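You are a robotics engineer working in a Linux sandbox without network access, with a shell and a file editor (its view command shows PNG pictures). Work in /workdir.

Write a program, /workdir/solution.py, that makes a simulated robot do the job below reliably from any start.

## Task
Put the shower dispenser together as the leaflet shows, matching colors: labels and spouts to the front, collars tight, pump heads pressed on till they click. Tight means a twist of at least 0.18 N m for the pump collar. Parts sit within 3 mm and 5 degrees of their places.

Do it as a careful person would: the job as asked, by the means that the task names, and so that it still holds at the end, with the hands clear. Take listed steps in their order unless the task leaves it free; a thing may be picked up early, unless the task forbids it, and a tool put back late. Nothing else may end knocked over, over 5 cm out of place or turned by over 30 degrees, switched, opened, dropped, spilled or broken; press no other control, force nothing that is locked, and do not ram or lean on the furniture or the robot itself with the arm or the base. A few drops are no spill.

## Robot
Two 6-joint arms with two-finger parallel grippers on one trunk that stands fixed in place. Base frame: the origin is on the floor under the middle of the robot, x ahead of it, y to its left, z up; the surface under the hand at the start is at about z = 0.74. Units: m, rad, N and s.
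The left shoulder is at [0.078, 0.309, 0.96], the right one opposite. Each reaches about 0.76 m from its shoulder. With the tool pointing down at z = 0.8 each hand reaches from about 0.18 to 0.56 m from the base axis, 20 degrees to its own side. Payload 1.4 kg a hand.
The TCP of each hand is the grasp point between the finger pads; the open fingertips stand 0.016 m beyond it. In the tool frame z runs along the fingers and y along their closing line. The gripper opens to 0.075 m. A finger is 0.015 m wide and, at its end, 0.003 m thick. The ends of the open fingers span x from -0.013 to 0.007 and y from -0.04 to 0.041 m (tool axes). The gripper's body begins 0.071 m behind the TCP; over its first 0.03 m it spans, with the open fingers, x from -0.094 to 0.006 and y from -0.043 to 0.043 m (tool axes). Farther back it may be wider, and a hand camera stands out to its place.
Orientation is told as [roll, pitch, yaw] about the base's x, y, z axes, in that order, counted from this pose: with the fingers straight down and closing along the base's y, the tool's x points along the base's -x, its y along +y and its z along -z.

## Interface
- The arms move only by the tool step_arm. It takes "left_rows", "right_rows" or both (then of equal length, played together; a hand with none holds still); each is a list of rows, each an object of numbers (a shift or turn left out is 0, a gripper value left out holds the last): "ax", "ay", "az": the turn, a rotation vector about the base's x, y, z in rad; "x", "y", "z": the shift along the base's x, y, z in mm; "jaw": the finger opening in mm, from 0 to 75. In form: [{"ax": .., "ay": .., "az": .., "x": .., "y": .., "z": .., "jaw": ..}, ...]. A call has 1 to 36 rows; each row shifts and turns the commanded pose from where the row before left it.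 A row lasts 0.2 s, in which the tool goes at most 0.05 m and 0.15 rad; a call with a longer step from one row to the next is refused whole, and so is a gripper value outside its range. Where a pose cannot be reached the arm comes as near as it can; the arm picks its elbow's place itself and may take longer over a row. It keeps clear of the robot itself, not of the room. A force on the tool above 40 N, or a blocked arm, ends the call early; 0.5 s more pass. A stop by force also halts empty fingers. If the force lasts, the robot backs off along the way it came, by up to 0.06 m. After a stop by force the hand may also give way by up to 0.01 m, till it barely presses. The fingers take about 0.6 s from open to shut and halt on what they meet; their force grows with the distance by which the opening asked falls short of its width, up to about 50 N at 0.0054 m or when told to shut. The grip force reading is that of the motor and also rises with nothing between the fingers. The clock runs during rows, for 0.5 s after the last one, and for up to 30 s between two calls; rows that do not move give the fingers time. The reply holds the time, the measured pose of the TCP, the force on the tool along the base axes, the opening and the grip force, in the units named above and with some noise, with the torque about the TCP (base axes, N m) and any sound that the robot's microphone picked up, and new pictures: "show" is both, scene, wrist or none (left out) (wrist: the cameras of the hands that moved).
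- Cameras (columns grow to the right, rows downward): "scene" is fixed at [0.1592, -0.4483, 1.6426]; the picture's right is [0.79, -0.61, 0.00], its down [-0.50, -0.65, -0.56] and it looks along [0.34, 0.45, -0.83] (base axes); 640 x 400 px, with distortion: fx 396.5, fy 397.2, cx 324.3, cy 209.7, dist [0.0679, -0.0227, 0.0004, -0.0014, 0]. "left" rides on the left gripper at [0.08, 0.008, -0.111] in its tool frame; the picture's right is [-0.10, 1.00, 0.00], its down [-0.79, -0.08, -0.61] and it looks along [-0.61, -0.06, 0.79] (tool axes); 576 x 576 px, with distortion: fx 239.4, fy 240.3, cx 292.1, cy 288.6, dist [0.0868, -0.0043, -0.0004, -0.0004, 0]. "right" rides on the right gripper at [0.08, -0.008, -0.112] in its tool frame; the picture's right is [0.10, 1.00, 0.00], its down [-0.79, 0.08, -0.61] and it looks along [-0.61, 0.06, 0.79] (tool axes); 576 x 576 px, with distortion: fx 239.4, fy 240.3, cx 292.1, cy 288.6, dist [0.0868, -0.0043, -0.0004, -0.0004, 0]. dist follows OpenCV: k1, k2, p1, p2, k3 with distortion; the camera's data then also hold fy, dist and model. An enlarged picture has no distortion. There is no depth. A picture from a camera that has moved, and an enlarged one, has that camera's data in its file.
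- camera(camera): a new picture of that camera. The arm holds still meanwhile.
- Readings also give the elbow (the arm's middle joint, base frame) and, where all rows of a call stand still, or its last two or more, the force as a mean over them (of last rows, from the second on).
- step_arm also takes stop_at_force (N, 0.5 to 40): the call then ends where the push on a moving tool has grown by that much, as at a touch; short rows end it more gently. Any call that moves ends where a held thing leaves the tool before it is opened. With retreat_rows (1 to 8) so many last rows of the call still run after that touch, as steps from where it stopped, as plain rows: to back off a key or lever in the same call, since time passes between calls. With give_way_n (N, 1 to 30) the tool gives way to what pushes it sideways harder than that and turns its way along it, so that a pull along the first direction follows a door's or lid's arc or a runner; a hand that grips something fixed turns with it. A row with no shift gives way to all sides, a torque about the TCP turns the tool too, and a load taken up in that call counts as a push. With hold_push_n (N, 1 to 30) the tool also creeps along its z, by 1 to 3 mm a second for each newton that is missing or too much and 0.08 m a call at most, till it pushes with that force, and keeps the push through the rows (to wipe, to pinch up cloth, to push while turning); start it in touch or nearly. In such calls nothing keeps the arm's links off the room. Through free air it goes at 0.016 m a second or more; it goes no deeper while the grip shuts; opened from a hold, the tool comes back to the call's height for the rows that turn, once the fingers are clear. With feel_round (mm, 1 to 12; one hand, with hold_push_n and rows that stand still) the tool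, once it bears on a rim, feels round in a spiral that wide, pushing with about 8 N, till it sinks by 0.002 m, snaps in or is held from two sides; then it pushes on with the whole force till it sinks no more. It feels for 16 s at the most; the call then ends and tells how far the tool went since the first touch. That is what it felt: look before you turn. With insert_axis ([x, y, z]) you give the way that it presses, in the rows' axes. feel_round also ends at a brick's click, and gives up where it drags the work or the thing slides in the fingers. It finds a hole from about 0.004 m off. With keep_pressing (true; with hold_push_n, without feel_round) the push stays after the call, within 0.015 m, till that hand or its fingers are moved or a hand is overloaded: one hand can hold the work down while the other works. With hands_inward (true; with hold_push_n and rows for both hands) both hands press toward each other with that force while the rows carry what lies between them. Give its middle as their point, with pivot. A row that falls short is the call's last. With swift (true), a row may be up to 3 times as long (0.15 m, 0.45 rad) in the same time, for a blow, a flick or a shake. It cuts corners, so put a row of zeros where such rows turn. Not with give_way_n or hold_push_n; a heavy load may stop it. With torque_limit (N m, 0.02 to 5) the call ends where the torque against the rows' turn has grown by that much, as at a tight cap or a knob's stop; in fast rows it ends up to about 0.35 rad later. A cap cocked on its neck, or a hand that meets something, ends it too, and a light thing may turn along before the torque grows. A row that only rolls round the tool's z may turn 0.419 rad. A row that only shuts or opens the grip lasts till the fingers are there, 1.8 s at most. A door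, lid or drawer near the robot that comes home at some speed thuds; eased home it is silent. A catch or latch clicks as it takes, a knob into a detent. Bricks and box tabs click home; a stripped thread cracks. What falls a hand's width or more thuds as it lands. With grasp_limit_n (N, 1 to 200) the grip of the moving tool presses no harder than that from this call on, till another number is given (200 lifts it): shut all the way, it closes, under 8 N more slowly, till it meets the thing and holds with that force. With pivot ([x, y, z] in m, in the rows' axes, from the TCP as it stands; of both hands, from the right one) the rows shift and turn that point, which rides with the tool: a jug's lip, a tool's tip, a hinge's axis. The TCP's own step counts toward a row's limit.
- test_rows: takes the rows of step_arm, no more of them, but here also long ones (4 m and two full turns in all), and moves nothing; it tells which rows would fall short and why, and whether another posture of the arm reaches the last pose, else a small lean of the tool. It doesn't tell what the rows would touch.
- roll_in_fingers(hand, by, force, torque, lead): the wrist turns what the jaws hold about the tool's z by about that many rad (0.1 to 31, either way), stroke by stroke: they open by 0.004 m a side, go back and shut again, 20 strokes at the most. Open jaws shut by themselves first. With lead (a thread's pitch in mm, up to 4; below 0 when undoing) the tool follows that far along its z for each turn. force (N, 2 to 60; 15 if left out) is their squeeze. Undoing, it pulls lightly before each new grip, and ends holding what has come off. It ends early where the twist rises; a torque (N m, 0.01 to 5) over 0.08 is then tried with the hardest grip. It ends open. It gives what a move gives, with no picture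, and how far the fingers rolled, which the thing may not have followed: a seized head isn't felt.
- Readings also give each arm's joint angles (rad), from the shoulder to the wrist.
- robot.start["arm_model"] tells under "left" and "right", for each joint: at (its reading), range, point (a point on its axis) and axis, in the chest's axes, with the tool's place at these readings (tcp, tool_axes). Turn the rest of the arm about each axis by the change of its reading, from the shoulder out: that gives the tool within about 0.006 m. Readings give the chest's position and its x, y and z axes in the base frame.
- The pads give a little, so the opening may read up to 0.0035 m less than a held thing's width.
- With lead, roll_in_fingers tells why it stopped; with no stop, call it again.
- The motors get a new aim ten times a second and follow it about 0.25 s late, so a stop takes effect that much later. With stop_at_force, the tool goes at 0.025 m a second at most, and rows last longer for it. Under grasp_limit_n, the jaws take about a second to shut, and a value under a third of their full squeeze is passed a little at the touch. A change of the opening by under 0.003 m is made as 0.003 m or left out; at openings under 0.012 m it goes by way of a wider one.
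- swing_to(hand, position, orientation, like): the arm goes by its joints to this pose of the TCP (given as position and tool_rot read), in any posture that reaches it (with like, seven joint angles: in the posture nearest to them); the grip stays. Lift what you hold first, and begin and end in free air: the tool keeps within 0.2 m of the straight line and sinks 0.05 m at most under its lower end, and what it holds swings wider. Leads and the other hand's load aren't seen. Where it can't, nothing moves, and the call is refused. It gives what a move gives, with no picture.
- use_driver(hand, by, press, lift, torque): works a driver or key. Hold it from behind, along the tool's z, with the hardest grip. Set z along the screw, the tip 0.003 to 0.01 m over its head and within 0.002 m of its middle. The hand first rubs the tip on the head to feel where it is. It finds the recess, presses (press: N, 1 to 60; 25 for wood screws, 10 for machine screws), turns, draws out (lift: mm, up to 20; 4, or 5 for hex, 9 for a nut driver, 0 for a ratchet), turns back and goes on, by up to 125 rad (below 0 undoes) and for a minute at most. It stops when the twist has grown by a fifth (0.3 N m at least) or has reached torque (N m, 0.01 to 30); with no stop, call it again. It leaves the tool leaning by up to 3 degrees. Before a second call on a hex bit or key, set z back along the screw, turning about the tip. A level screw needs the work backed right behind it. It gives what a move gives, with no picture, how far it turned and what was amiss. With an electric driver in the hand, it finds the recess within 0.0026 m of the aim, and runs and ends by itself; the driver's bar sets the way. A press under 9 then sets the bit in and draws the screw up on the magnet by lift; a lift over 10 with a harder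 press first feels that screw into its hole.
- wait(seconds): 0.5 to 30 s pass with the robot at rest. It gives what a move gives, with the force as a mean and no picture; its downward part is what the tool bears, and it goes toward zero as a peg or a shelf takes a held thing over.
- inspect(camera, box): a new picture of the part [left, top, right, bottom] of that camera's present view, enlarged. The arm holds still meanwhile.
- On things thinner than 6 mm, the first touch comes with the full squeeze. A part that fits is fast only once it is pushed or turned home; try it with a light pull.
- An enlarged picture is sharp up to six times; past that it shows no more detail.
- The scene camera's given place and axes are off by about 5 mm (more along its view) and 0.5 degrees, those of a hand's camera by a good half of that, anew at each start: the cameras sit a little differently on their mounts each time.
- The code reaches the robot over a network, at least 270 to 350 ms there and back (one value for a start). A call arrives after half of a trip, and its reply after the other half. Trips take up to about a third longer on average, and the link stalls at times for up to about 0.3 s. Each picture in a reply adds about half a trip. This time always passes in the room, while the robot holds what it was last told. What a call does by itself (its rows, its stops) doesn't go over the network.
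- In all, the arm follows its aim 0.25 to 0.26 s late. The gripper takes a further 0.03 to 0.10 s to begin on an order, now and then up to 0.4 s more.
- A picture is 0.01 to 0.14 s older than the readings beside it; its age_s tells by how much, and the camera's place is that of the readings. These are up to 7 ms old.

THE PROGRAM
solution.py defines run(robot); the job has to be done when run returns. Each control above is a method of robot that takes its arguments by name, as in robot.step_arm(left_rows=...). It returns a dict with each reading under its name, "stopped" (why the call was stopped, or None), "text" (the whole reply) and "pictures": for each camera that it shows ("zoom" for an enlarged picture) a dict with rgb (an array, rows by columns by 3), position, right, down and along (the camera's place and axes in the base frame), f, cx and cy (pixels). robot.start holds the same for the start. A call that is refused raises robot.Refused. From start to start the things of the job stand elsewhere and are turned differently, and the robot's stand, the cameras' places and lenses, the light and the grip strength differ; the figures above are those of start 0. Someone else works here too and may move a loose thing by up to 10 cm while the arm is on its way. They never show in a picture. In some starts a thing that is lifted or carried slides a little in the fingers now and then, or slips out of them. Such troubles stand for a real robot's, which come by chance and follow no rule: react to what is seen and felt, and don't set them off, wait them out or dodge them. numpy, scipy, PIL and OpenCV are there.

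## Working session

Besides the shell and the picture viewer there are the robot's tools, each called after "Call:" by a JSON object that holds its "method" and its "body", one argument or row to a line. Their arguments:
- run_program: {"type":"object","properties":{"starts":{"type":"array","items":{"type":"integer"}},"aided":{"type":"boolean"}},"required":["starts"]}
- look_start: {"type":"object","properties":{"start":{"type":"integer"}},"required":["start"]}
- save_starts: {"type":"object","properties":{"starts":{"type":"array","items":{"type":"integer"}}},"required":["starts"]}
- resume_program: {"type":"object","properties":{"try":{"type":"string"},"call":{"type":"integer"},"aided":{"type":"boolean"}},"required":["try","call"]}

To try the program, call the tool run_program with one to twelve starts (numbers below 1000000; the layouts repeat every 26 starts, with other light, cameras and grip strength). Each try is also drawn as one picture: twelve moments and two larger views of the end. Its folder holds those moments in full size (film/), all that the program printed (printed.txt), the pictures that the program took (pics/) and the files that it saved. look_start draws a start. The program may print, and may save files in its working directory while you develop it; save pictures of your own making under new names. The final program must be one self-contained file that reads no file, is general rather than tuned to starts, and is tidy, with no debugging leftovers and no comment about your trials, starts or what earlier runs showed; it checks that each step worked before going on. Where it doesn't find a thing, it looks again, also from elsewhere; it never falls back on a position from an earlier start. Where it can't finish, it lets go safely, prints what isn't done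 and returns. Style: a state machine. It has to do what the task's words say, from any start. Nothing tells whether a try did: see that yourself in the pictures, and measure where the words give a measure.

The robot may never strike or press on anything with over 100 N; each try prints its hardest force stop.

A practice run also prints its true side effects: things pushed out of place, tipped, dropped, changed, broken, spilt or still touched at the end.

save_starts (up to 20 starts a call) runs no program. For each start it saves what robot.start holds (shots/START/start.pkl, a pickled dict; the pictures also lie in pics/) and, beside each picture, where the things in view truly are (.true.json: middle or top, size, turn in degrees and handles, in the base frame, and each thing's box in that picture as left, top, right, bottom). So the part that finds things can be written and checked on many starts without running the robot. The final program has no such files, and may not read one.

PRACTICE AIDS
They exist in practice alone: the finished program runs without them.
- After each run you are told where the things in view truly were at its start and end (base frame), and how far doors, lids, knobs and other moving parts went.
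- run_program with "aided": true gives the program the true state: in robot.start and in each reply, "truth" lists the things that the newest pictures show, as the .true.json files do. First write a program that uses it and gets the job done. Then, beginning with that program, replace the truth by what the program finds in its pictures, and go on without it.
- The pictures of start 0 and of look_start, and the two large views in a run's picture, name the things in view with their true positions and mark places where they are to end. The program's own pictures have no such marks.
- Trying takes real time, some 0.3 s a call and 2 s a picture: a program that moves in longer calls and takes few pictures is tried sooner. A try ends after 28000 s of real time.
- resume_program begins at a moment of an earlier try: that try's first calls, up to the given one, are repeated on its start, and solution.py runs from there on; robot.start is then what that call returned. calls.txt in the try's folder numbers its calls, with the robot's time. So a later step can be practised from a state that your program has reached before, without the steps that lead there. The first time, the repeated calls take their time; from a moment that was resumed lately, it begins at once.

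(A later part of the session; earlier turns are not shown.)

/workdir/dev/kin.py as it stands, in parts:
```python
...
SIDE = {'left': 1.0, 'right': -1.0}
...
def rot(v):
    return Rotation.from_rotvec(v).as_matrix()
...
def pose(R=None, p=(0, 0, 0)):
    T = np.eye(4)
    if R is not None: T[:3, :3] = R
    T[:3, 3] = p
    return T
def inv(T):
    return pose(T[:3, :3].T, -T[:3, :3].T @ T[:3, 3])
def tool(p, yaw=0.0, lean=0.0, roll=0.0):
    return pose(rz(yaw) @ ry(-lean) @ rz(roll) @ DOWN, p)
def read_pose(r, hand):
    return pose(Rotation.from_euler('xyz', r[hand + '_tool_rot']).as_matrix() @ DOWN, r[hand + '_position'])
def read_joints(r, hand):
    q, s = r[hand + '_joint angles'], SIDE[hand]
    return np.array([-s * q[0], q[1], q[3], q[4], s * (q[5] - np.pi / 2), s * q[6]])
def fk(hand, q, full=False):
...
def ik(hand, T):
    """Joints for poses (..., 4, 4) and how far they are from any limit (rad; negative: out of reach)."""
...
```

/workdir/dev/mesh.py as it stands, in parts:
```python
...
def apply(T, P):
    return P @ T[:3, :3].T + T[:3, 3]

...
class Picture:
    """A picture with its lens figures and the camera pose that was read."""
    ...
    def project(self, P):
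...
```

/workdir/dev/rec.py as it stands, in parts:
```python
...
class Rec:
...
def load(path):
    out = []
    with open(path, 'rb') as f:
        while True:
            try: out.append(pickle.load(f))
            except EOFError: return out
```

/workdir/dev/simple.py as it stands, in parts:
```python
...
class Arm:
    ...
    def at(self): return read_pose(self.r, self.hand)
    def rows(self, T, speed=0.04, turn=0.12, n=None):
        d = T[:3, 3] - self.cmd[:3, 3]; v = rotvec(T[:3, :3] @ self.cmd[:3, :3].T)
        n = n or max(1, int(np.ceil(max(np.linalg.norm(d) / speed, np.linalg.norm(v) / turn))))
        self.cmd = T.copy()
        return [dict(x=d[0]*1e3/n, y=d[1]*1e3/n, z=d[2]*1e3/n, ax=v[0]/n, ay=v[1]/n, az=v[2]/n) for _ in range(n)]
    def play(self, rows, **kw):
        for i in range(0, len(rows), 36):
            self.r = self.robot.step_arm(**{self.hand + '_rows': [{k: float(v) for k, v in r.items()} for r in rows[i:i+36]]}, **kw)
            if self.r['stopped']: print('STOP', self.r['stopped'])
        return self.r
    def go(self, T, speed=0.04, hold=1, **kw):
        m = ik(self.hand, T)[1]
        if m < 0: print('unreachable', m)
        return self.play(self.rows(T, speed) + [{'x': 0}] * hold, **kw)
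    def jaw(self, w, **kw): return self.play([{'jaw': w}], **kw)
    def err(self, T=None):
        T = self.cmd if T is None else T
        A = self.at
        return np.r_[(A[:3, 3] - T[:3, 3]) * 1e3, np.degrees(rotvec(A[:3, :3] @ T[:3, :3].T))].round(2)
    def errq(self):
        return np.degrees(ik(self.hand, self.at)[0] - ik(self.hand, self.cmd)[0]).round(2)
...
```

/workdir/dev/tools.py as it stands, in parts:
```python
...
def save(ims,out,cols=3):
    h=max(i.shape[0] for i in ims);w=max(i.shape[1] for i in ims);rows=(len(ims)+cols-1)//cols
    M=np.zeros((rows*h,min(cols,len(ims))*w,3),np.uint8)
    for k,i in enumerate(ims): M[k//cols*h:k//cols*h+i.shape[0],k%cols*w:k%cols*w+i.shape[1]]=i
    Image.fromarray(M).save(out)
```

View /workdir/v/a.png

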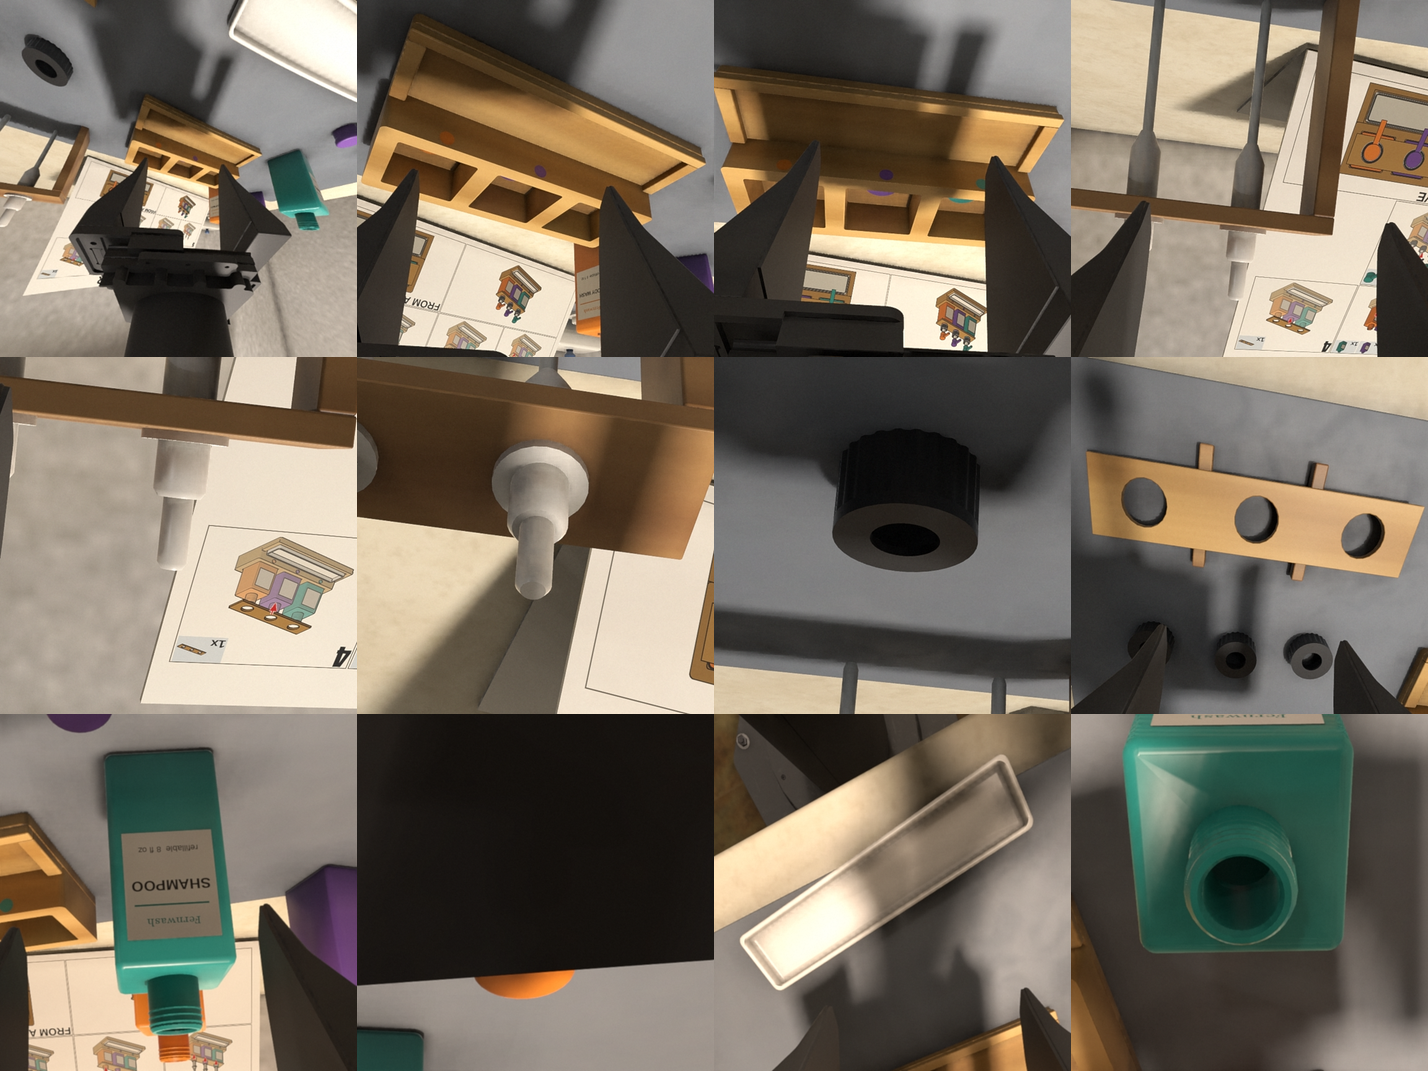

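```bash
cd /workdir && python3 -c "
import json
for s in (7,3):
  for t in json.load(open(f'shots/{s}/pics/000_scene.true.json'))['things']: print({k:v for k,v in t.items() if k not in ('box',)})
" | cut -c1-260 | head -40; python3 - <<'E'
import sys;sys.path.insert(0,'/workdir/dev')
import rec
L=rec.load('/workdir/runs/007_start7/rec.pkl')
print(L[3][3]['text']); print([ (n,name,len(r.get('truth') or [])) for n,name,kw,r,tag in L[:10]])
E
```

```text
{'name': 'square shampoo bottle', 'centre': [0.38, 0.159, 0.812], 'size': [0.052, 0.052, 0.129], 'yaw': -104.0, 'tilt': 0, 'foot_top_z': [0.748, 0.877]}
{'name': 'dip tube pump', 'centre': [0.508, -0.23, 0.831], 'size': [0.023, 0.023, 0.144], 'yaw': -90.0, 'tilt': 0, 'foot_top_z': [0.759, 0.903]}
{'name': 'square conditioner bottle', 'centre': [0.542, 0.267, 0.812], 'size': [0.052, 0.052, 0.129], 'yaw': 58.0, 'tilt': 0, 'foot_top_z': [0.748, 0.877]}
{'name': 'dip tube pump', 'centre': [0.508, -0.28, 0.831], 'size': [0.023, 0.023, 0.144], 'yaw': -90.0, 'tilt': 0, 'foot_top_z': [0.759, 0.903]}
{'name': 'square body wash bottle', 'centre': [0.538, 0.134, 0.812], 'size': [0.052, 0.052, 0.129], 'yaw': -4.0, 'tilt': 0, 'foot_top_z': [0.748, 0.877]}
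{'name': 'dip tube pump', 'centre': [0.508, -0.33, 0.831], 'size': [0.023, 0.023, 0.144], 'yaw': -90.0, 'tilt': 0, 'foot_top_z': [0.759, 0.903]}
{'name': 'bamboo neck yoke', 'centre': [0.303, -0.275, 0.763], 'size': [0.2, 0.044, 0.006], 'yaw': -90.0, 'tilt': 0, 'foot_top_z': [0.76, 0.766]}
{'name': 'long drip trough', 'centre': [0.258, 0.011, 0.755], 'size': [0.191, 0.041, 0.015], 'yaw': 97.0, 'tilt': 0, 'foot_top_z': [0.748, 0.763]}
{'name': 'pump collar', 'centre': [0.396, -0.217, 0.757], 'size': [0.031, 0.031, 0.018], 'yaw': -135.0, 'tilt': 0, 'foot_top_z': [0.748, 0.766]}
{'name': 'teal pump head', 'centre': [0.282, 0.296, 0.759], 'size': [0.025, 0.058, 0.023], 'yaw': -75.0, 'tilt': 0, 'foot_top_z': [0.748, 0.771]}
{'name': 'pump collar', 'centre': [0.403, -0.275, 0.757], 'size': [0.031, 0.031, 0.018], 'yaw': -90.0, 'tilt': 0, 'foot_top_z': [0.748, 0.766]}
{'name': 'purple pump head', 'centre': [0.282, 0.151, 0.759], 'size': [0.025, 0.058, 0.023], 'yaw': -110.0, 'tilt': 0, 'foot_top_z': [0.748, 0.771]}
{'name': 'pump collar', 'centre': [0.403, -0.34, 0.757], 'size': [0.031, 0.031, 0.018], 'yaw': -90.0, 'tilt': 0, 'foot_top_z': [0.748, 0.766]}
{'name': 'orange pump head', 'centre': [0.281, 0.225, 0.759], 'size': [0.025, 0.058, 0.023], 'yaw': -90.0, 'tilt': 0, 'foot_top_z': [0.748, 0.771]}
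{'name': 'dispenser board', 'centre': [0.398, -0.02, 0.803], 'size': [0.78, 0.32, 0.127], 'yaw': -90.0, 'tilt': 0, 'foot_top_z': [0.74, 0.867]}
{'name': 'bamboo dispenser holder', 'centre': [0.443, -0.02, 0.766], 'size': [0.214, 0.125, 0.036], 'yaw': -90.0, 'tilt': 0, 'foot_top_z': [0.748, 0.784]}
{'name': 'square shampoo bottle', 'centre': [0.493, 0.344, 0.812], 'size': [0.052, 0.052, 0.129], 'yaw': 26.0, 'tilt': 0, 'foot_top_z': [0.748, 0.877]}
{'name': 'dip tube pump', 'centre': [0.608, -0.18, 0.831], 'size': [0.023, 0.023, 0.144], 'yaw': -90.0, 'tilt': 0, 'foot_top_z': [0.759, 0.903]}
{'name': 'square conditioner bottle', 'centre': [0.542, 0.177, 0.812], 'size': [0.052, 0.052, 0.129], 'yaw': 3.0, 'tilt': 0, 'foot_top_z': [0.748, 0.877]}
{'name': 'dip tube pump', 'centre': [0.608, -0.23, 0.831], 'size': [0.023, 0.023, 0.144], 'yaw': -90.0, 'tilt': 0, 'foot_top_z': [0.759, 0.903]}
{'name': 'square body wash bottle', 'centre': [0.637, 0.223, 0.812], 'size': [0.052, 0.052, 0.129], 'yaw': -122.0, 'tilt': 0, 'foot_top_z': [0.748, 0.877]}
{'name': 'dip tube pump', 'centre': [0.608, -0.28, 0.831], 'size': [0.023, 0.023, 0.144], 'yaw': -90.0, 'tilt': 0, 'foot_top_z': [0.759, 0.903]}
{'name': 'bamboo neck yoke', 'centre': [0.403, -0.225, 0.763], 'size': [0.2, 0.044, 0.006], 'yaw': -90.0, 'tilt': 0, 'foot_top_z': [0.76, 0.766]}
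{'name': 'long drip trough', 'centre': [0.403, 0.047, 0.755], 'size': [0.191, 0.041, 0.015], 'yaw': -109.0, 'tilt': 0, 'foot_top_z': [0.748, 0.763]}
{'name': 'pump collar', 'centre': [0.503, -0.16, 0.757], 'size': [0.031, 0.031, 0.018], 'yaw': -90.0, 'tilt': 0, 'foot_top_z': [0.748, 0.766]}
{'name': 'teal pump head', 'centre': [0.391, 0.328, 0.759], 'size': [0.025, 0.058, 0.023], 'yaw': 72.0, 'tilt': 0, 'foot_top_z': [0.748, 0.771]}
{'name': 'pump collar', 'centre': [0.503, -0.225, 0.757], 'size': [0.031, 0.031, 0.018], 'yaw': -90.0, 'tilt': 0, 'foot_top_z': [0.748, 0.766]}
{'name': 'purple pump head', 'centre': [0.372, 0.209, 0.759], 'size': [0.025, 0.058, 0.023], 'yaw': -78.0, 'tilt': 0, 'foot_top_z': [0.748, 0.771]}
{'name': 'pump collar', 'centre': [0.503, -0.29, 0.757], 'size': [0.031, 0.031, 0.018], 'yaw': -90.0, 'tilt': 0, 'foot_top_z': [0.748, 0.766]}
{'name': 'orange pump head', 'centre': [0.381, 0.275, 0.759], 'size': [0.025, 0.058, 0.023], 'yaw': -90.0, 'tilt': 0, 'foot_top_z': [0.748, 0.771]}
time_s: 10.9
left_position: [0.3051, 0.1669, 0.9795]
left_tool_rot: [0.009, -0.351, -1.264]
left_contact_force: [-2.4, 1.8, -1.1]
left_mean force: [-2.37, 1.1, -1.95]
left_torque: [0.0, -0.04, 0.06]
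left_gripper_width: 0.075
left_grasp_force: 0.1
left_joint angles: [0.461, -0.093, 0.0, 1.904, 1.073, 1.326, -0.771]
left_elbow: [0.0559, 0.302, 1.223]
right_position: [0.2165, -0.4975, 1.0003]
right_tool_rot: [-0.007, -0.339, -0.807]
right_contact_force: [0.3, 1.6, -0.4]
right_mean force: [-0.24, 1.72, -0.87]
right_torque: [0.02, 0.04, -0.08]
right_gripper_width: 0.075
right_grasp_force: 0.0
right_joint angles: [-0.901, -0.218, 0.0, 1.934, 1.087, 1.546, -0.091]
right_elbow: [0.0369, -0.2711, 1.2179]
left joints allow a turn about the tool's z of: [1.222, -2.967]
chest position: [0.0, -0.0002, 0.9601]
chest axes: [[1.0, 0.0, 0.0], [0.0, 1.0, 0.0], [0.0, 0.0, 1.0]]
[(0, 'start', 16), (1, 'step_arm', 16), (2, 'step_arm', 14), (3, 'step_arm', 16), (4, 'camera', 16), (5, 'step_arm', 16), (6, 'camera', 16), (7, 'step_arm', 16), (8, 'camera', 16), (9, 'step_arm', 16)]
```

```bash
cd /workdir && cat > solution.py <<'E'
import sys,time;sys.path.insert(0,'/workdir/dev')
from simple import *
from rec import Rec
np.set_printoptions(precision=2,suppress=True,linewidth=200)
d=np.radians
def run(robot):
    t0=time.time()
    robot=Rec(robot)
    R=Arm(robot,'right')
    def show(tag):
        r=R.r
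        print(tag,'t%.1f real%.1f'%(r['time_s'],r['real']),'p',np.array(r['right_position'])*1e3,'e',R.err()[:3],'eq',R.errq(),'F',r.get('right_mean force',r['right_contact_force']),r['right_torque'],r['stopped'])
    z=[{'x':0}]
    R.jaw(0);show('shut')
    R.go(tool([0.36,-0.16,0.79],d(20),d(10)),hold=2);show('above')
    R.play([{'z':-5}]*10,stop_at_force=5);show('touch');print(R.r['text'].split('left_position')[0],R.r['text'].split('chest axes')[1])
    print(robot.test_rows(right_rows=[{'z':0}])['text'])
    R.cmd=R.at
    R.play(z*2);show('still')
    for k in range(4): R.play([{'z':-3}]+z*2);R.cmd[2,3]-=.003;show('press')
    for k in range(2): R.play([{'z':6}]+z*2);R.cmd[2,3]+=.006;show('ease')
    R.play([{'z':20}]+z*2);R.cmd[2,3]+=.02;show('up')
    R.play([{'z':-20}]+z*2);R.cmd[2,3]-=.02;show('down')
    R.play(z*10,hold_push_n=12);show('hold12');print(R.r['text'].split('left_position')[0],R.r['text'].split('chest axes')[1])
    R.play(z*2);show('still')
    R.play([{'z':30}]+z*2);R.cmd[2,3]+=.03;show('up')
    R.play([{'z':-10}]*3+z*4,give_way_n=3);R.cmd[2,3]-=.03;show('give')
    R.play([{'z':40}]+z*2);R.cmd[2,3]+=.04;show('up')
    # dither
    for amp in (8,):
        for rep in range(2):
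            R.play([{'x':12*(-1)**rep,'y':10,'z':5}]+z*2);R.cmd[:3,3]+=[.012*(-1)**rep,.01,.005];show('moved')
            q0=ik('right',R.cmd)[0];C=R.cmd.copy();rows=[]
            for k,a in enumerate((1.5,-1.3,1.1,-.9,.7,-.5,.3,0)):
                rows+=R.rows(fk('right',q0+d(a)*np.array([1,1,-1,1,1,1]))@inv(fk('right',q0))@C,n=1)
            R.play(rows+z*2);show('dither')
    R.go(tool([0.46,-0.16,0.80],d(20),d(10)),hold=0);R.go(tool([0.46,-0.16,0.785],d(20),d(10)),hold=2);show('beside')
    for k in range(7): R.play([{'y':7}]+z*2);R.cmd[1,3]+=.007;show('push')
    R.play([{'y':-40},{'z':40}])
    t=time.time();robot.camera(camera='right');print('cam',time.time()-t);t=time.time();robot.inspect(camera='right',box=[200,200,380,380]);print('zoom',time.time()-t)
    t=time.time();robot.wait(seconds=5);print('wait5',time.time()-t)
    t=time.time();x=0
    while time.time()-t<5: x+=1
    R.play(z);show('after5cpu')
    print(time.time()-t0)
E
```

```text
(no output)
```

Call:
{"method": "run_program", "body": {
  "starts": [7]
}}

```text
start 7: the program ran to its end; ended at 65 s after 36 calls; force stops 0; side effects: none; picture: runs/008_start7/film.png
truly, at the start (base frame, m): square shampoo bottle middle [0.38, 0.159, 0.812], turned -104.0 degrees; dip tube pump middle [0.508, -0.23, 0.831], turned -90.0 degrees; square conditioner bottle middle [0.542, 0.267, 0.812], turned 58.0 degrees; dip tube pump middle [0.508, -0.28, 0.831], turned -90.0 degrees; square body wash bottle middle [0.538, 0.134, 0.812], turned -4.0 degrees; dip tube pump middle [0.508, -0.33, 0.831], turned -90.0 degrees; bamboo neck yoke middle [0.303, -0.275, 0.763], turned -90.0 degrees; long drip trough middle [0.258, 0.011, 0.755], turned 97.0 degrees; pump collar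 middle [0.396, -0.217, 0.757], turned -135.0 degrees; teal pump head middle [0.282, 0.296, 0.759], turned -75.0 degrees; pump collar middle [0.403, -0.275, 0.757], turned -90.0 degrees; purple pump head middle [0.282, 0.151, 0.759], turned -110.0 degrees; pump collar middle [0.403, -0.34, 0.757], turned -90.0 degrees; orange pump head middle [0.281, 0.225, 0.759], turned -90.0 degrees; dispenser board middle [0.398, -0.02, 0.803], turned -90.0 degrees; bamboo dispenser holder middle [0.443, -0.02, 0.766], turned -90.0 degrees
truly, at the end (base frame, m): square shampoo bottle middle [0.38, 0.159, 0.812], turned -104.0 degrees; dip tube pump middle [0.508, -0.23, 0.831], turned -90.0 degrees; square conditioner bottle middle [0.542, 0.267, 0.812], turned 58.0 degrees; dip tube pump middle [0.508, -0.28, 0.831], turned -90.0 degrees; square body wash bottle middle [0.538, 0.134, 0.812], turned -4.0 degrees; dip tube pump middle [0.508, -0.33, 0.831], turned -90.0 degrees; bamboo neck yoke middle [0.303, -0.275, 0.763], turned -90.0 degrees; long drip trough middle [0.258, 0.011, 0.755], turned 97.0 degrees; pump collar middle [0.396, -0.217, 0.757], turned -135.0 degrees; teal pump head middle [0.282, 0.296, 0.759], turned -75.0 degrees; pump collar middle [0.403, -0.275, 0.757], turned -90.0 degrees; purple pump head middle [0.282, 0.151, 0.759], turned -110.0 degrees; pump collar middle [0.403, -0.34, 0.757], turned -90.0 degrees; orange pump head middle [0.281, 0.225, 0.759], turned -90.0 degrees; dispenser board middle [0.398, -0.02, 0.803], turned -90.0 degrees; bamboo dispenser holder middle [0.442, -0.008, 0.766], turned -89.0 degrees
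7.8] eq [-0.12  4.53  0.9  -3.92 -0.09  0.04] F [-0.31, 0.06, -2.5] [0.01, -0.03, -0.04] None
give t27.5 real6.9 p [ 368.4 -157.4  761.9] e [ 4.9  1.4 -0.7] eq [-0.1   0.49 -0.63 -0.48 -0.07 -0.06] F [-2.63, -1.01, 9.95] [-0.05, -0.04, -0.03] None
up t28.9 real3.5 p [ 360.4 -161.   782.9] e [ -3.1  -2.2 -19.7] eq [-0.1   3.22  0.6  -2.32 -0.04  0.02] F [-0.68, 0.1, -2.38] [0.03, -0.02, -0.02] None
moved t30.4 real2.9 p [ 380.9 -148.7  799.1] e [ 5.4  0.1 -8.5] eq [-0.34  1.18  0.5  -2.71  0.13  0.58] F [-3.02, -2.44, 0.52] [0.03, -0.04, 0.05] None
dither t33.2 real3.9 p [ 378.3 -149.6  795.3] e [  2.8  -0.8 -12.3] eq [-0.24  2.05  0.13 -2.06 -0.02  0.46] F [-0.12, 0.12, 0.02] [-0.05, -0.02, 0.02] None
moved t34.7 real2.3 p [ 368.1 -138.   795.9] e [  4.6   0.8 -16.7] eq [-0.31  3.13 -0.3  -2.58  0.32  0.63] F [3.38, 1.12, -1.55] [0.03, -0.01, 0.06] None
dither t37.5 real4.8 p [ 366.3 -139.2  797.1] e [  2.8  -0.4 -15.5] eq [-0.27  2.52  0.35 -2.7   0.09  0.37] F [-0.51, 0.04, -0.95] [0.06, -0.02, 0.0] None
beside t40.4 real2.1 p [ 464.5 -160.2  780.4] e [ 4.5 -0.2 -4.6] eq [-0.03  0.82 -0.31 -1.11 -0.56 -0.25] F [0.3, 0.21, 1.34] [-0.05, 0.02, -0.07] None
push t41.9 real2.9 p [ 462.5 -158.3  776.6] e [ 2.5 -5.3 -8.4] eq [-0.56  0.95  0.42 -1.46 -0.42  0.55] F [-3.4, -1.89, 0.17] [-0.05, 0.0, -0.01] None
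push t43.3 real2.2 p [ 464.  -150.7  776.8] e [ 4.  -4.7 -8.2] eq [-0.59  0.89  0.47 -1.85 -0.27  0.75] F [-3.99, -2.09, 0.64] [-0.04, -0.02, 0.04] None
push t44.8 real1.9 p [ 464.7 -141.   776.7] e [ 4.7 -2.  -8.3] eq [-0.36  0.91  0.45 -2.18 -0.14  0.64] F [-4.57, -2.57, 0.5] [0.02, -0.03, 0.03] None
push t46.2 real3.2 p [ 464.6 -139.5  776.7] e [ 4.6 -7.5 -8.3] eq [-0.87  0.86  0.52 -1.74 -0.47  0.96] F [-4.41, -3.62, 1.01] [0.08, -0.04, 0.04] None
push t47.6 real4.5 p [ 464.4 -138.5  777.2] e [  4.4 -13.5  -7.8] eq [-1.22  0.92  0.28 -0.83 -1.42  0.97] F [-5.21, -5.22, 1.32] [0.09, -0.08, -0.01] None
push t49.1 real4.2 p [ 464.3 -132.1  777.5] e [  4.3 -14.1  -7.5] eq [-1.12  0.71  0.6  -1.01 -1.8   1.1 ] F [-4.48, -4.78, 1.54] [0.08, -0.1, 0.04] None
push t50.5 real4.3 p [ 465.2 -125.9  778.1] e [  5.2 -14.9  -6.9] eq [-1.14  0.54  0.76 -1.18 -2.1   1.06] F [-3.02, -4.18, 1.39] [0.03, -0.02, -0.05] None
cam 1.7883970737457275
zoom 1.2339231967926025
wait5 8.839411735534668
after5cpu t64.7 real7.3 p [ 459.7 -153.5  805.6] e [ -0.3 -42.5  20.6] eq [-4.7  -4.96  3.9   1.64 -0.    4.51] F [-0.32, -0.01, -1.26] [-0.01, -0.05, -0.03] None
195.15255427360535
```

```bash
cd /workdir; cat runs/008_start7/printed.txt | cut -c1-250
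```

```text
shut t1.4 real9.1 p [ 317.2 -234.6  994.1] e [ 0.1 -0.3  0. ] eq [-0.07  0.   -0.   -0.   -0.   -0.04] F [0.15, -0.09, -0.24] [0.01, -0.04, -0.04] None
above t3.8 real15.0 p [ 362.8 -160.   797. ] e [2.8 0.  7. ] eq [-0.53 -0.81 -0.74  1.19  0.65 -0.04] F [0.32, 0.07, 1.42] [-0.02, 0.06, -0.04] None
STOP stopped in row 9 (right hand): the force on the tool changed by as much as was asked; the commanded pose now lies on the row's line, as far along as the tool got
touch t6.5 real18.9 p [ 363.5 -158.8  762.6] e [  3.5   1.2 -27.4] eq [-0.45  4.36  1.11 -6.01  0.73 -0.17] F [-0.3, 0.8, 1.2] [-0.02, 0.02, 0.0] stopped in row 9 (right hand): the force on the tool changed by as much as was asked; the commanded pose
time_s: 6.5
 : [[1.0, 0.0, 0.0], [0.0, 1.0, 0.0], [0.0, 0.0, 1.0]]
stopped in row 9 (right hand): the force on the tool changed by as much as was asked; the commanded pose now lies on the row's line, as far along as the tool got
every row is in reach
still t8.0 real12.5 p [ 363.6 -158.8  762.5] e [ 0.1  0.  -0.1] eq [-0.01  0.03 -0.02 -0.01  0.    0.01] F [0.38, -0.37, 0.14] [0.04, 0.0, 0.02] None
press t9.5 real5.3 p [ 363.4 -158.6  762.5] e [-0.1  0.2  2.9] eq [ 0.04 -0.46 -0.11  0.58 -0.01 -0.04] F [0.14, -0.73, 2.76] [0.01, 0.03, 0.0] None
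press t10.9 real4.9 p [ 363.5 -158.7  762.4] e [0.  0.1 5.8] eq [ 0.02 -0.93 -0.24  1.16 -0.   -0.01] F [0.08, -0.55, 4.92] [-0.02, 0.06, -0.02] None
press t12.4 real5.7 p [ 363.6 -158.8  762.3] e [0.1 0.  8.7] eq [-0.01 -1.39 -0.35  1.74  0.    0.01] F [-1.65, -0.91, 6.77] [-0.02, 0.04, 0.0] None
press t13.8 real6.2 p [ 363.5 -158.7  762.2] e [ 0.   0.1 11.6] eq [ 0.02 -1.88 -0.43  2.31 -0.   -0.01] F [-2.2, -1.69, 9.02] [0.03, 0.03, 0.03] None
ease t15.3 real5.3 p [ 363.7 -159.   762.3] e [ 0.2 -0.2  5.7] eq [-0.05 -0.9  -0.25  1.15 -0.   -0.01] F [-0.4, 0.09, 6.08] [0.03, -0.01, -0.01] None
ease t16.8 real5.6 p [ 363.6 -158.8  762.5] e [ 0.1  0.  -0.1] eq [-0.01  0.03 -0.02 -0.01  0.    0.01] F [-0.72, -0.02, 1.38] [0.01, -0.05, -0.01] None
up t18.2 real3.5 p [ 358.9 -161.   774.1] e [-4.6 -2.2 -8.5] eq [-0.01  1.2   0.59 -0.7  -0.01  0.05] F [-0.66, -0.43, -2.62] [0.07, -0.01, 0.02] None
down t19.6 real2.6 p [ 367.1 -157.7  768. ] e [3.6 1.1 5.4] eq [-0.05 -0.68 -0.53  0.58 -0.05  0.01] F [-0.11, -0.01, 1.73] [0.01, 0.07, 0.01] None
hold12 t22.5 real8.7 p [ 366.8 -158.   762. ] e [ 3.3  0.8 -0.6] eq [-0.09  0.43 -0.57 -0.15 -0.02  0.04] F [-3.97, -2.03, 11.05] [0.01, -0.08, -0.02] None
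time_s: 22.5
 : [[1.0, 0.0, 0.0002], [0.0, 1.0, 0.0], [-0.0002, 0.0, 1.0]]
still t23.8 real3.5 p [ 366.8 -158.   762. ] e [ 3.3  0.8 -0.6] eq [-0.09  0.43 -0.57 -0.15 -0.02  0.04] F [-5.31, -2.13, 13.57] [0.03, -0.1, -0.02] None
up t25.2 real4.5 p [ 360.2 -161.4  764.8] e [ -3.3  -2.6 -27.8] eq [-0.12  4.53  0.9  -3.92 -0.09  0.04] F [-0.31, 0.06, -2.5] [0.01, -0.03, -0.04] None
give t27.5 real6.9 p [ 368.4 -157.4  761.9] e [ 4.9  1.4 -0.7] eq [-0.1   0.49 -0.63 -0.48 -0.07 -0.06] F [-2.63, -1.01, 9.95] [-0.05, -0.04, -0.03] None
up t28.9 real3.5 p [ 360.4 -161.   782.9] e [ -3.1  -2.2 -19.7] eq [-0.1   3.22  0.6  -2.32 -0.04  0.02] F [-0.68, 0.1, -2.38] [0.03, -0.02, -0.02] None
moved t30.4 real2.9 p [ 380.9 -148.7  799.1] e [ 5.4  0.1 -8.5] eq [-0.34  1.18  0.5  -2.71  0.13  0.58] F [-3.02, -2.44, 0.52] [0.03, -0.04, 0.05] None
dither t33.2 real3.9 p [ 378.3 -149.6  795.3] e [  2.8  -0.8 -12.3] eq [-0.24  2.05  0.13 -2.06 -0.02  0.46] F [-0.12, 0.12, 0.02] [-0.05, -0.02, 0.02] None
moved t34.7 real2.3 p [ 368.1 -138.   795.9] e [  4.6   0.8 -16.7] eq [-0.31  3.13 -0.3  -2.58  0.32  0.63] F [3.38, 1.12, -1.55] [0.03, -0.01, 0.06] None
dither t37.5 real4.8 p [ 366.3 -139.2  797.1] e [  2.8  -0.4 -15.5] eq [-0.27  2.52  0.35 -2.7   0.09  0.37] F [-0.51, 0.04, -0.95] [0.06, -0.02, 0.0] None
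beside t40.4 real2.1 p [ 464.5 -160.2  780.4] e [ 4.5 -0.2 -4.6] eq [-0.03  0.82 -0.31 -1.11 -0.56 -0.25] F [0.3, 0.21, 1.34] [-0.05, 0.02, -0.07] None
push t41.9 real2.9 p [ 462.5 -158.3  776.6] e [ 2.5 -5.3 -8.4] eq [-0.56  0.95  0.42 -1.46 -0.42  0.55] F [-3.4, -1.89, 0.17] [-0.05, 0.0, -0.01] None
push t43.3 real2.2 p [ 464.  -150.7  776.8] e [ 4.  -4.7 -8.2] eq [-0.59  0.89  0.47 -1.85 -0.27  0.75] F [-3.99, -2.09, 0.64] [-0.04, -0.02, 0.04] None
push t44.8 real1.9 p [ 464.7 -141.   776.7] e [ 4.7 -2.  -8.3] eq [-0.36  0.91  0.45 -2.18 -0.14  0.64] F [-4.57, -2.57, 0.5] [0.02, -0.03, 0.03] None
push t46.2 real3.2 p [ 464.6 -139.5  776.7] e [ 4.6 -7.5 -8.3] eq [-0.87  0.86  0.52 -1.74 -0.47  0.96] F [-4.41, -3.62, 1.01] [0.08, -0.04, 0.04] None
push t47.6 real4.5 p [ 464.4 -138.5  777.2] e [  4.4 -13.5  -7.8] eq [-1.22  0.92  0.28 -0.83 -1.42  0.97] F [-5.21, -5.22, 1.32] [0.09, -0.08, -0.01] None
push t49.1 real4.2 p [ 464.3 -132.1  777.5] e [  4.3 -14.1  -7.5] eq [-1.12  0.71  0.6  -1.01 -1.8   1.1 ] F [-4.48, -4.78, 1.54] [0.08, -0.1, 0.04] None
push t50.5 real4.3 p [ 465.2 -125.9  778.1] e [  5.2 -14.9  -6.9] eq [-1.14  0.54  0.76 -1.18 -2.1   1.06] F [-3.02, -4.18, 1.39] [0.03, -0.02, -0.05] None
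cam 1.7883970737457275
zoom 1.2339231967926025
wait5 8.839411735534668
after5cpu t64.7 real7.3 p [ 459.7 -153.5  805.6] e [ -0.3 -42.5  20.6] eq [-4.7  -4.96  3.9   1.64 -0.    4.51] F [-0.32, -0.01, -1.26] [-0.01, -0.05, -0.03] None
195.15255427360535
```

```bash
cd /workdir; python3 - <<'E'
import json,sys;sys.path.insert(0,'dev')
from kin import *
import rec
np.set_printoptions(precision=2,suppress=True,linewidth=200)
for s in range(13):
    T={}
    for c in ('scene','left','right'):
        for t in json.load(open(f'shots/{s}/pics/000_{c}.true.json'))['things']: T[(t['name'],tuple(t['centre']))]=t
    b=[t for t in T.values() if 'board' in t['name']][0]['centre']
    S=np.array([b[0]+.0705,b[1]])
    rr=lambda p,h:round(float(np.hypot(p[0]-.06,p[1]-.3*SIDE[h])),2)
    print(s,b[:2],'sockR',[rr(S+[0,k*.068],'right') for k in (-1,0,1)],'sockL',[rr(S+[0,k*.068],'left') for k in (-1,0,1)],'pumpR',rr([b[0]+.11,b[1]-.21],'right'),'pumpL',rr([b[0]+.11,b[1]-.21],'left'),
      'bott',[(t['centre'][:2],rr(t['centre'],'left'),t['tilt']) for t in T.values() if 'bottle' in t['name']])
# stiffness
L=rec.load('runs/008_start7/rec.pkl');h='right'
def tau(r):
    q=read_joints(r,h);T,pts,ax=fk(h,q,True);Fv=np.array(r.get(h+'_mean force',r[h+'_contact_force']))
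    return q,np.array([np.cross(T[:3,3]-pts[j],Fv)@ax[j]+np.array(r[h+'_torque'])@ax[j] for j in range(6)])
cmd=read_pose(L[0][3],h);X=[];Y=[]
for n,name,kw,r,tag in L[1:]:
    if name!='step_arm': continue
    for row in kw.get(h+'_rows',[]): cmd=pose(rot([row.get(k,0) for k in('ax','ay','az')])@cmd[:3,:3],cmd[:3,3]+np.array([row.get(k,0) for k in 'xyz'])*1e-3)
    q,t=tau(r);X.append(q-ik(h,cmd)[0]);Y.append(t)
X=np.array(X);Y=np.array(Y)
for sl in (slice(3,12),slice(22,30)):
    print([np.polyfit(X[sl,j],Y[sl,j],1).round(1).tolist() for j in range(6)],np.degrees(X[sl].std(0)))
E
```

```text
0 [0.548, -0.02] sockR [0.6, 0.62, 0.66] sockL [0.68, 0.64, 0.61] pumpR 0.6 pumpL 0.8 bott [([0.536, 0.308], 0.48, 0), ([0.563, 0.21], 0.51, 0), ([0.664, 0.173], 0.62, 0)]
1 [0.498, -0.02] sockR [0.55, 0.58, 0.62] sockL [0.64, 0.6, 0.57] pumpR 0.55 pumpL 0.76 bott [([0.462, 0.283], 0.4, 0), ([0.566, 0.26], 0.51, 0), ([0.762, 0.257], 0.7, 90)]
2 [0.448, 0.13] sockR [0.58, 0.63, 0.68] sockL [0.52, 0.49, 0.47] pumpR 0.54 pumpL 0.63 bott [([0.425, 0.417], 0.38, 0), ([0.666, 0.451], 0.62, 70), ([0.513, 0.298], 0.45, 0)]Traceback (most recent call last):
  File "<stdin>", line 9, in <module>
IndexError: list index out of range
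```

```bash
cd /workdir && python3 - <<'E'
import json,sys;sys.path.insert(0,'dev')
from kin import *
import rec
np.set_printoptions(precision=2,suppress=True,linewidth=200)
for s in range(13):
    T={}
    for c in ('scene','left','right'):
        for t in json.load(open(f'shots/{s}/pics/000_{c}.true.json'))['things']: T[(t['name'],tuple(t['centre']))]=t
    y=[t for t in T.values() if 'yoke' in t['name']][0]['centre'];b=[round(y[0]+.095,3),round(y[1]+.255,3)]
    S=np.array([b[0]+.0705,b[1]])
    rr=lambda p,h:round(float(np.hypot(p[0]-.06,p[1]-.3*SIDE[h])),2)
    print(s,b[:2],'sockR',[rr(S+[0,k*.068],'right') for k in (-1,0,1)],'sockL',[rr(S+[0,k*.068],'left') for k in (-1,0,1)],'pumpR',rr([b[0]+.11,b[1]-.21],'right'),'pumpL',rr([b[0]+.11,b[1]-.21],'left'),
      'bott',[(t['centre'],rr(t['centre'],'left'),t['tilt'],t['yaw']) for t in T.values() if 'bottle' in t['name'] and (t['tilt'] or rr(t['centre'],'left')>.55)])
# stiffness
L=rec.load('runs/008_start7/rec.pkl');h='right'
def tau(r):
    q=read_joints(r,h);T,pts,ax=fk(h,q,True);Fv=np.array(r.get(h+'_mean force',r[h+'_contact_force']))
    return q,np.array([np.cross(T[:3,3]-pts[j],Fv)@ax[j]+np.array(r[h+'_torque'])@ax[j] for j in range(6)])
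cmd=read_pose(L[0][3],h);X=[];Y=[]
for n,name,kw,r,tag in L[1:]:
    if name!='step_arm': continue
    for row in kw.get(h+'_rows',[]): cmd=pose(rot([row.get(k,0) for k in('ax','ay','az')])@cmd[:3,:3],cmd[:3,3]+np.array([row.get(k,0) for k in 'xyz'])*1e-3)
    q,t=tau(r);X.append(q-ik(h,cmd)[0]);Y.append(t)
X=np.array(X);Y=np.array(Y)
for sl in (slice(3,12),slice(23,30)):
    print([np.polyfit(X[sl,j],Y[sl,j],1).round(1).tolist() for j in range(6)],np.degrees(X[sl].std(0)))
print(np.c_[np.degrees(X),Y][3:30])
E
```

```text
0 [0.548, -0.02] sockR [0.6, 0.62, 0.66] sockL [0.68, 0.64, 0.61] pumpR 0.6 pumpL 0.8 bott [([0.664, 0.173, 0.812], 0.62, 0, 139.0)]
1 [0.498, -0.02] sockR [0.55, 0.58, 0.62] sockL [0.64, 0.6, 0.57] pumpR 0.55 pumpL 0.76 bott [([0.762, 0.257, 0.766], 0.7, 90, 85.0)]
2 [0.448, 0.13] sockR [0.58, 0.63, 0.68] sockL [0.52, 0.49, 0.47] pumpR 0.54 pumpL 0.63 bott [([0.666, 0.451, 0.785], 0.62, 70, -89.0)]
3 [0.498, 0.03] sockR [0.57, 0.61, 0.65] sockL [0.61, 0.58, 0.55] pumpR 0.56 pumpL 0.73 bott [([0.637, 0.223, 0.812], 0.58, 0, -122.0)]
4 [0.498, 0.08] sockR [0.6, 0.63, 0.68] sockL [0.58, 0.55, 0.53] pumpR 0.57 pumpL 0.7 bott [([0.622, 0.363, 0.812], 0.57, 0, -117.0)]
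5 [0.548, -0.02] sockR [0.6, 0.62, 0.66] sockL [0.68, 0.64, 0.61] pumpR 0.6 pumpL 0.8 bott [([0.661, 0.29, 0.812], 0.6, 0, -68.0), ([0.684, 0.169, 0.812], 0.64, 0, -91.0)]
6 [0.498, 0.08] sockR [0.6, 0.63, 0.68] sockL [0.58, 0.55, 0.53] pumpR 0.57 pumpL 0.7 bott [([0.77, 0.351, 0.766], 0.71, 90, -5.0)]
7 [0.398, -0.02] sockR [0.46, 0.5, 0.54] sockL [0.56, 0.52, 0.48] pumpR 0.45 pumpL 0.69 bott []
8 [0.448, -0.02] sockR [0.51, 0.54, 0.58] sockL [0.6, 0.56, 0.52] pumpR 0.5 pumpL 0.73 bott [([0.657, 0.368, 0.779], 0.6, 87, 133.0)]
9 [0.398, 0.03] sockR [0.49, 0.53, 0.57] sockL [0.53, 0.49, 0.46] pumpR 0.46 pumpL 0.66 bott []
10 [0.448, -0.02] sockR [0.51, 0.54, 0.58] sockL [0.6, 0.56, 0.52] pumpR 0.5 pumpL 0.73 bott []
11 [0.398, 0.13] sockR [0.55, 0.59, 0.64] sockL [0.47, 0.44, 0.42] pumpR 0.5 pumpL 0.59 bott [([0.615, 0.468, 0.785], 0.58, 70, -174.0)]
12 [0.398, 0.13] sockR [0.55, 0.59, 0.64] sockL [0.47, 0.44, 0.42] pumpR 0.5 pumpL 0.59 bott [([0.578, 0.448, 0.81], 0.54, 11, 140.0)]
[[-72.7, -0.6], [54.8, 3.1], [86.8, 1.5], [11.8, -0.8], [-80.4, 0.9], [-1.7, 0.0]] [0.05 0.95 0.16 0.83 0.02 0.  ]
[[79.5, 0.9], [97.1, 2.9], [-70.0, 0.1], [6.2, 1.0], [9.9, -0.2], [11.1, -0.0]] [0.3  0.09 0.1  0.44 0.76 0.18]
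[[-0.4  -3.54 -1.07  4.    0.71 -0.19 -0.15 -0.1  -0.12 -0.06 -0.04  0.03]
 [-0.4  -4.06 -1.08  4.58  0.71 -0.19 -0.24 -0.81 -0.39  0.06 -0.09  0.03]
 [-0.4  -4.58 -1.13  5.16  0.65 -0.19 -0.2  -1.45 -0.75  0.1  -0.07  0.  ]
 [-0.4  -5.11 -1.23  5.73  0.65 -0.19 -0.04 -1.72 -0.37  0.5  -0.    0.01]
 [-0.4  -5.52 -1.27  6.3   0.65 -0.19 -0.17 -2.29 -0.44  0.67 -0.03  0.06]
 [-0.51 -4.58 -1.19  5.16  0.65 -0.19  0.07 -1.87 -0.97  0.05  0.08 -0.03]
 [-0.4  -3.54 -1.07  4.    0.65 -0.19  0.09 -0.35 -0.01  0.11  0.04 -0.02]
 [-0.51 -2.1  -0.86  3.55  0.65 -0.19 -0.02  0.92  0.76  0.14  0.03  0.02]
 [-0.51 -4.34 -1.47  4.63  0.65 -0.19  0.02 -0.47 -0.22  0.08  0.05  0.  ]
 [-0.51 -3.14 -1.59  3.83  0.65 -0.19 -0.08 -2.71 -0.18  0.99 -0.03  0.  ]
 [-0.51 -3.14 -1.59  3.89  0.65 -0.19  0.08 -3.29 -0.13  1.27  0.07 -0.01]
 [-0.63  1.38 -0.71  0.21  0.71 -0.19  0.02  0.8   0.51  0.02  0.01 -0.04]
 [-0.63 -3.02 -1.76  3.71  0.65 -0.19  0.03 -2.64 -0.63  0.64 -0.01 -0.02]
 [-0.51  0.21 -1.22  2.    0.71 -0.08  0.1   0.81  0.65  0.1   0.07 -0.04]
 [-0.76 -1.56 -1.49  1.34  0.76  0.38 -0.28  0.38  1.32  0.87 -0.13  0.1 ]
 [-0.64 -0.65 -1.77  1.97  0.65  0.27  0.08  0.01  0.02  0.02 -0.02  0.02]
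 [-0.87  0.42 -2.3   1.61  1.04  0.52 -0.14 -0.09 -1.1  -0.88 -0.07  0.06]
 [-0.76 -0.21 -1.72  1.5   0.76  0.24  0.09  0.34  0.32  0.06  0.08 -0.02]
 [-0.45 -1.29 -1.48  1.43  0.22 -0.45  0.27  0.46  1.55  1.13  0.1  -0.09]
 [-0.34 -1.37 -2.14  2.52  0.22 -0.45 -0.03 -0.57 -0.39 -0.05 -0.04 -0.06]
 [-0.91 -1.32 -1.33  2.09  0.36  0.28 -0.29  0.65  1.39  0.95 -0.16  0.03]
 [-0.96 -1.4  -1.22  1.65  0.5   0.55 -0.21  0.55  1.49  1.09 -0.13  0.07]
 [-0.72 -1.27 -1.29  1.18  0.53  0.47 -0.29  0.71  1.75  1.23 -0.11  0.06]
 [-1.26 -1.34 -1.14  1.66  0.26  0.66 -0.72  0.51  1.69  1.26 -0.22  0.11]
 [-1.57 -1.37 -1.29  2.45 -0.69  0.78 -1.28  0.59  2.06  1.56 -0.43  0.12]
 [-1.46 -1.44 -1.21  2.36 -1.13  0.78 -1.14  0.33  1.69  1.35 -0.41  0.16]
 [-1.46 -1.58 -1.03  2.3  -1.4   0.77 -1.22  0.2   1.25  1.06 -0.43  0.08]]<stdin>:26: RankWarning: Polyfit may be poorly conditioned
```

```bash
cd /workdir && df -h . | tail -1 && python3 - <<'E'
import pickle,json,sys;sys.path.insert(0,'dev')
from tools import *
ims=[]
for s in (1,2,6,8,11,12):
    st=pickle.load(open(f'shots/{s}/start.pkl','rb'))
    t=[t for t in json.load(open(f'shots/{s}/pics/000_scene.true.json'))['things'] if 'bottle' in t['name'] and t['tilt']]
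    p=Picture(st['pictures']['scene'])
    c={1:[0.762,0.257,0.766],2:[0.666,0.451,0.785],6:[0.77,0.351,0.766],8:[0.657,0.368,0.779],11:[0.615,0.468,0.785],12:[0.578,0.448,0.81]}[s]
    uv=p.project(apply(inv(p.read),np.array([c])))[0]
    ims.append(cv2.resize(cv2.getRectSubPix(p.rgb,(200,150),(float(uv[0]),float(uv[1]))),None,fx=2.4,fy=2.4,interpolation=cv2.INTER_CUBIC));print(s,p.read[:3,3],uv)
save(ims,'v/a.png',3)
E
```

```text
/dev/vda        252G  1.7G   80G   2% /
1 [ 0.159 -0.438  1.661] [369.732 112.723]
2 [ 0.019 -0.314  2.179] [350.964  93.582]
6 [ 0.31  -0.547  1.742] [399.925 134.459]
8 [0.241 0.637 1.613] [180.526 336.389]
11 [0.023 0.244 2.237] [160.932 158.846]
12 [-0.089  0.637  2.001] [179.736 252.508]
```

View /workdir/v/a.png

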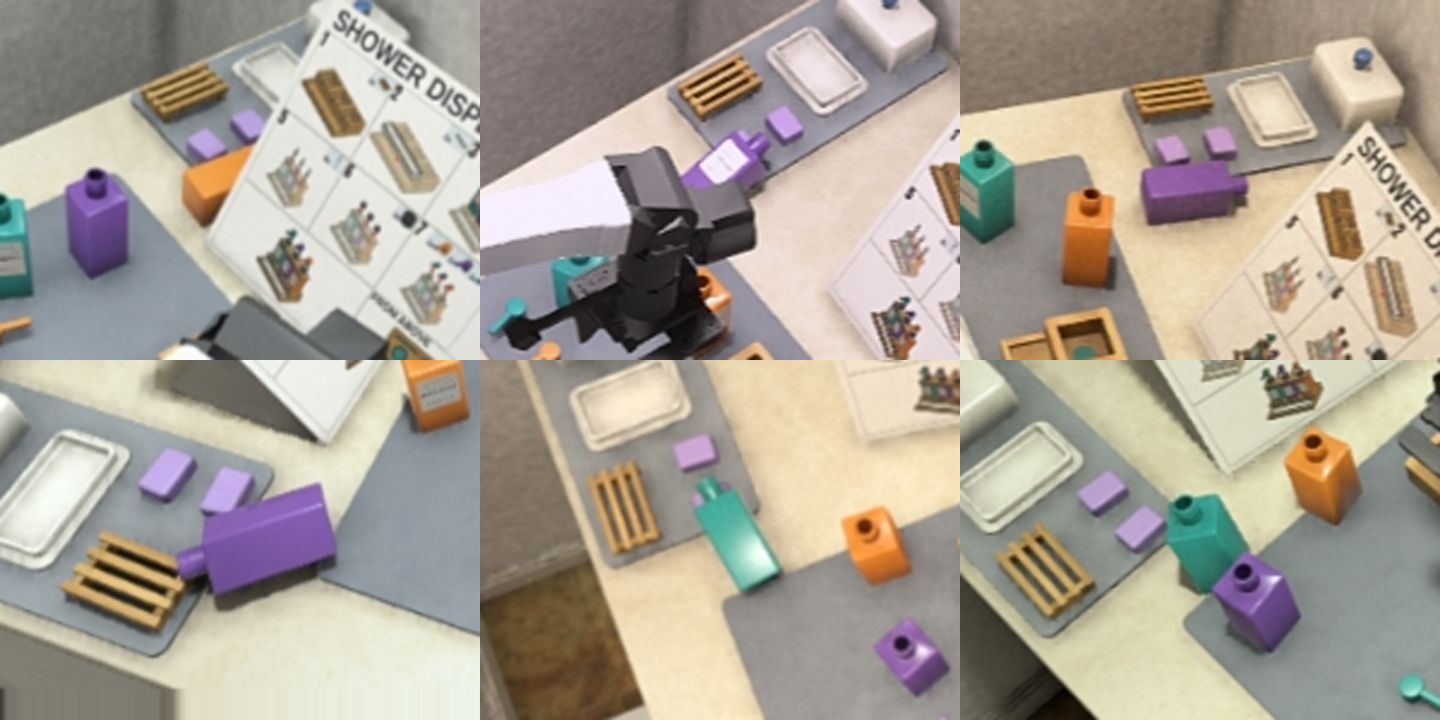

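```bash
cd /workdir && cat > solution.py <<'E'
import sys,time,os,pickle;sys.path.insert(0,'/workdir/dev')
from simple import *
from rec import Rec
np.set_printoptions(precision=2,suppress=True,linewidth=200)
d=np.radians
def run(robot):
    s=int(os.getcwd().split('start')[-1]);j=s//26
    robot=Rec(robot);h='right'
    R=Arm(robot,h)
    T=tool([0.44,-0.09,0.90],d(30),d(38))
    R.go(T,hold=1)
    q0=ik(h,T)[0];log=[]
    def to(q,n=1,hold=0):
        R.play(R.rows(fk(h,q),n=n)+[{'x':0}]*hold);qr=ik(h,R.at)[0];log.append((robot.n,robot.tag,q.copy(),qr));return qr
    q=q0.copy()
    if j<5:
        robot.tag='sweep';q[j]-=d(2);to(q);q[j]+=d(1);to(q)
        for st in [.3]*6+[-.25]*12+[.25]*9:
            q[j]+=d(st);to(q);robot.inspect(camera=h,box=[230,170,350,290])
    rng=np.random.default_rng(s)
    up,dn=d(np.array([.45,.6,.3,1.,.6,.55])),-d(np.array([.45,.8,1.,.5,.6,.55]))
    qr=ik(h,R.at)[0];goal=qr.copy()
    for k in range(14 if j<5 else 24):
        G=fk(h,goal);G[:3,3]=T[:3,3]+rng.uniform(-1,1,3)*(.002 if k%2 else .02)*(1 if k%2==0 else 0)+(G[:3,3]-T[:3,3]+rng.uniform(-.002,.002,3) if k%2 else 0);goal=ik(h,G)[0];es=[]
        for it in range(3):
            robot.tag=('goal',goal.copy(),it)
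            e=goal-qr;c=np.where(e>d(.05),goal+up,np.where(e<-d(.05),goal+dn,qr+(up+dn)/2))
            q2=to(c,n=2 if np.abs(e).max()>.02 else 1,hold=j%2);m=q2-qr
            up=np.where((m>d(.1)),up+.6*(c-q2-up),np.where((e>d(.05))&(m<d(.03)),up+d(.08),up))
            dn=np.where((m<-d(.1)),dn+.6*(c-q2-dn),np.where((e<-d(.05))&(m>-d(.03)),dn-d(.08),dn))
            qr=q2;es.append(round(float(np.linalg.norm(R.at[:3,3]-G[:3,3])*1e3),1))
        print(es,end=' ')
    print(np.degrees(up),np.degrees(dn))
    pickle.dump(log,open('log.pkl','wb'))
E
```

```text
(no output)
```

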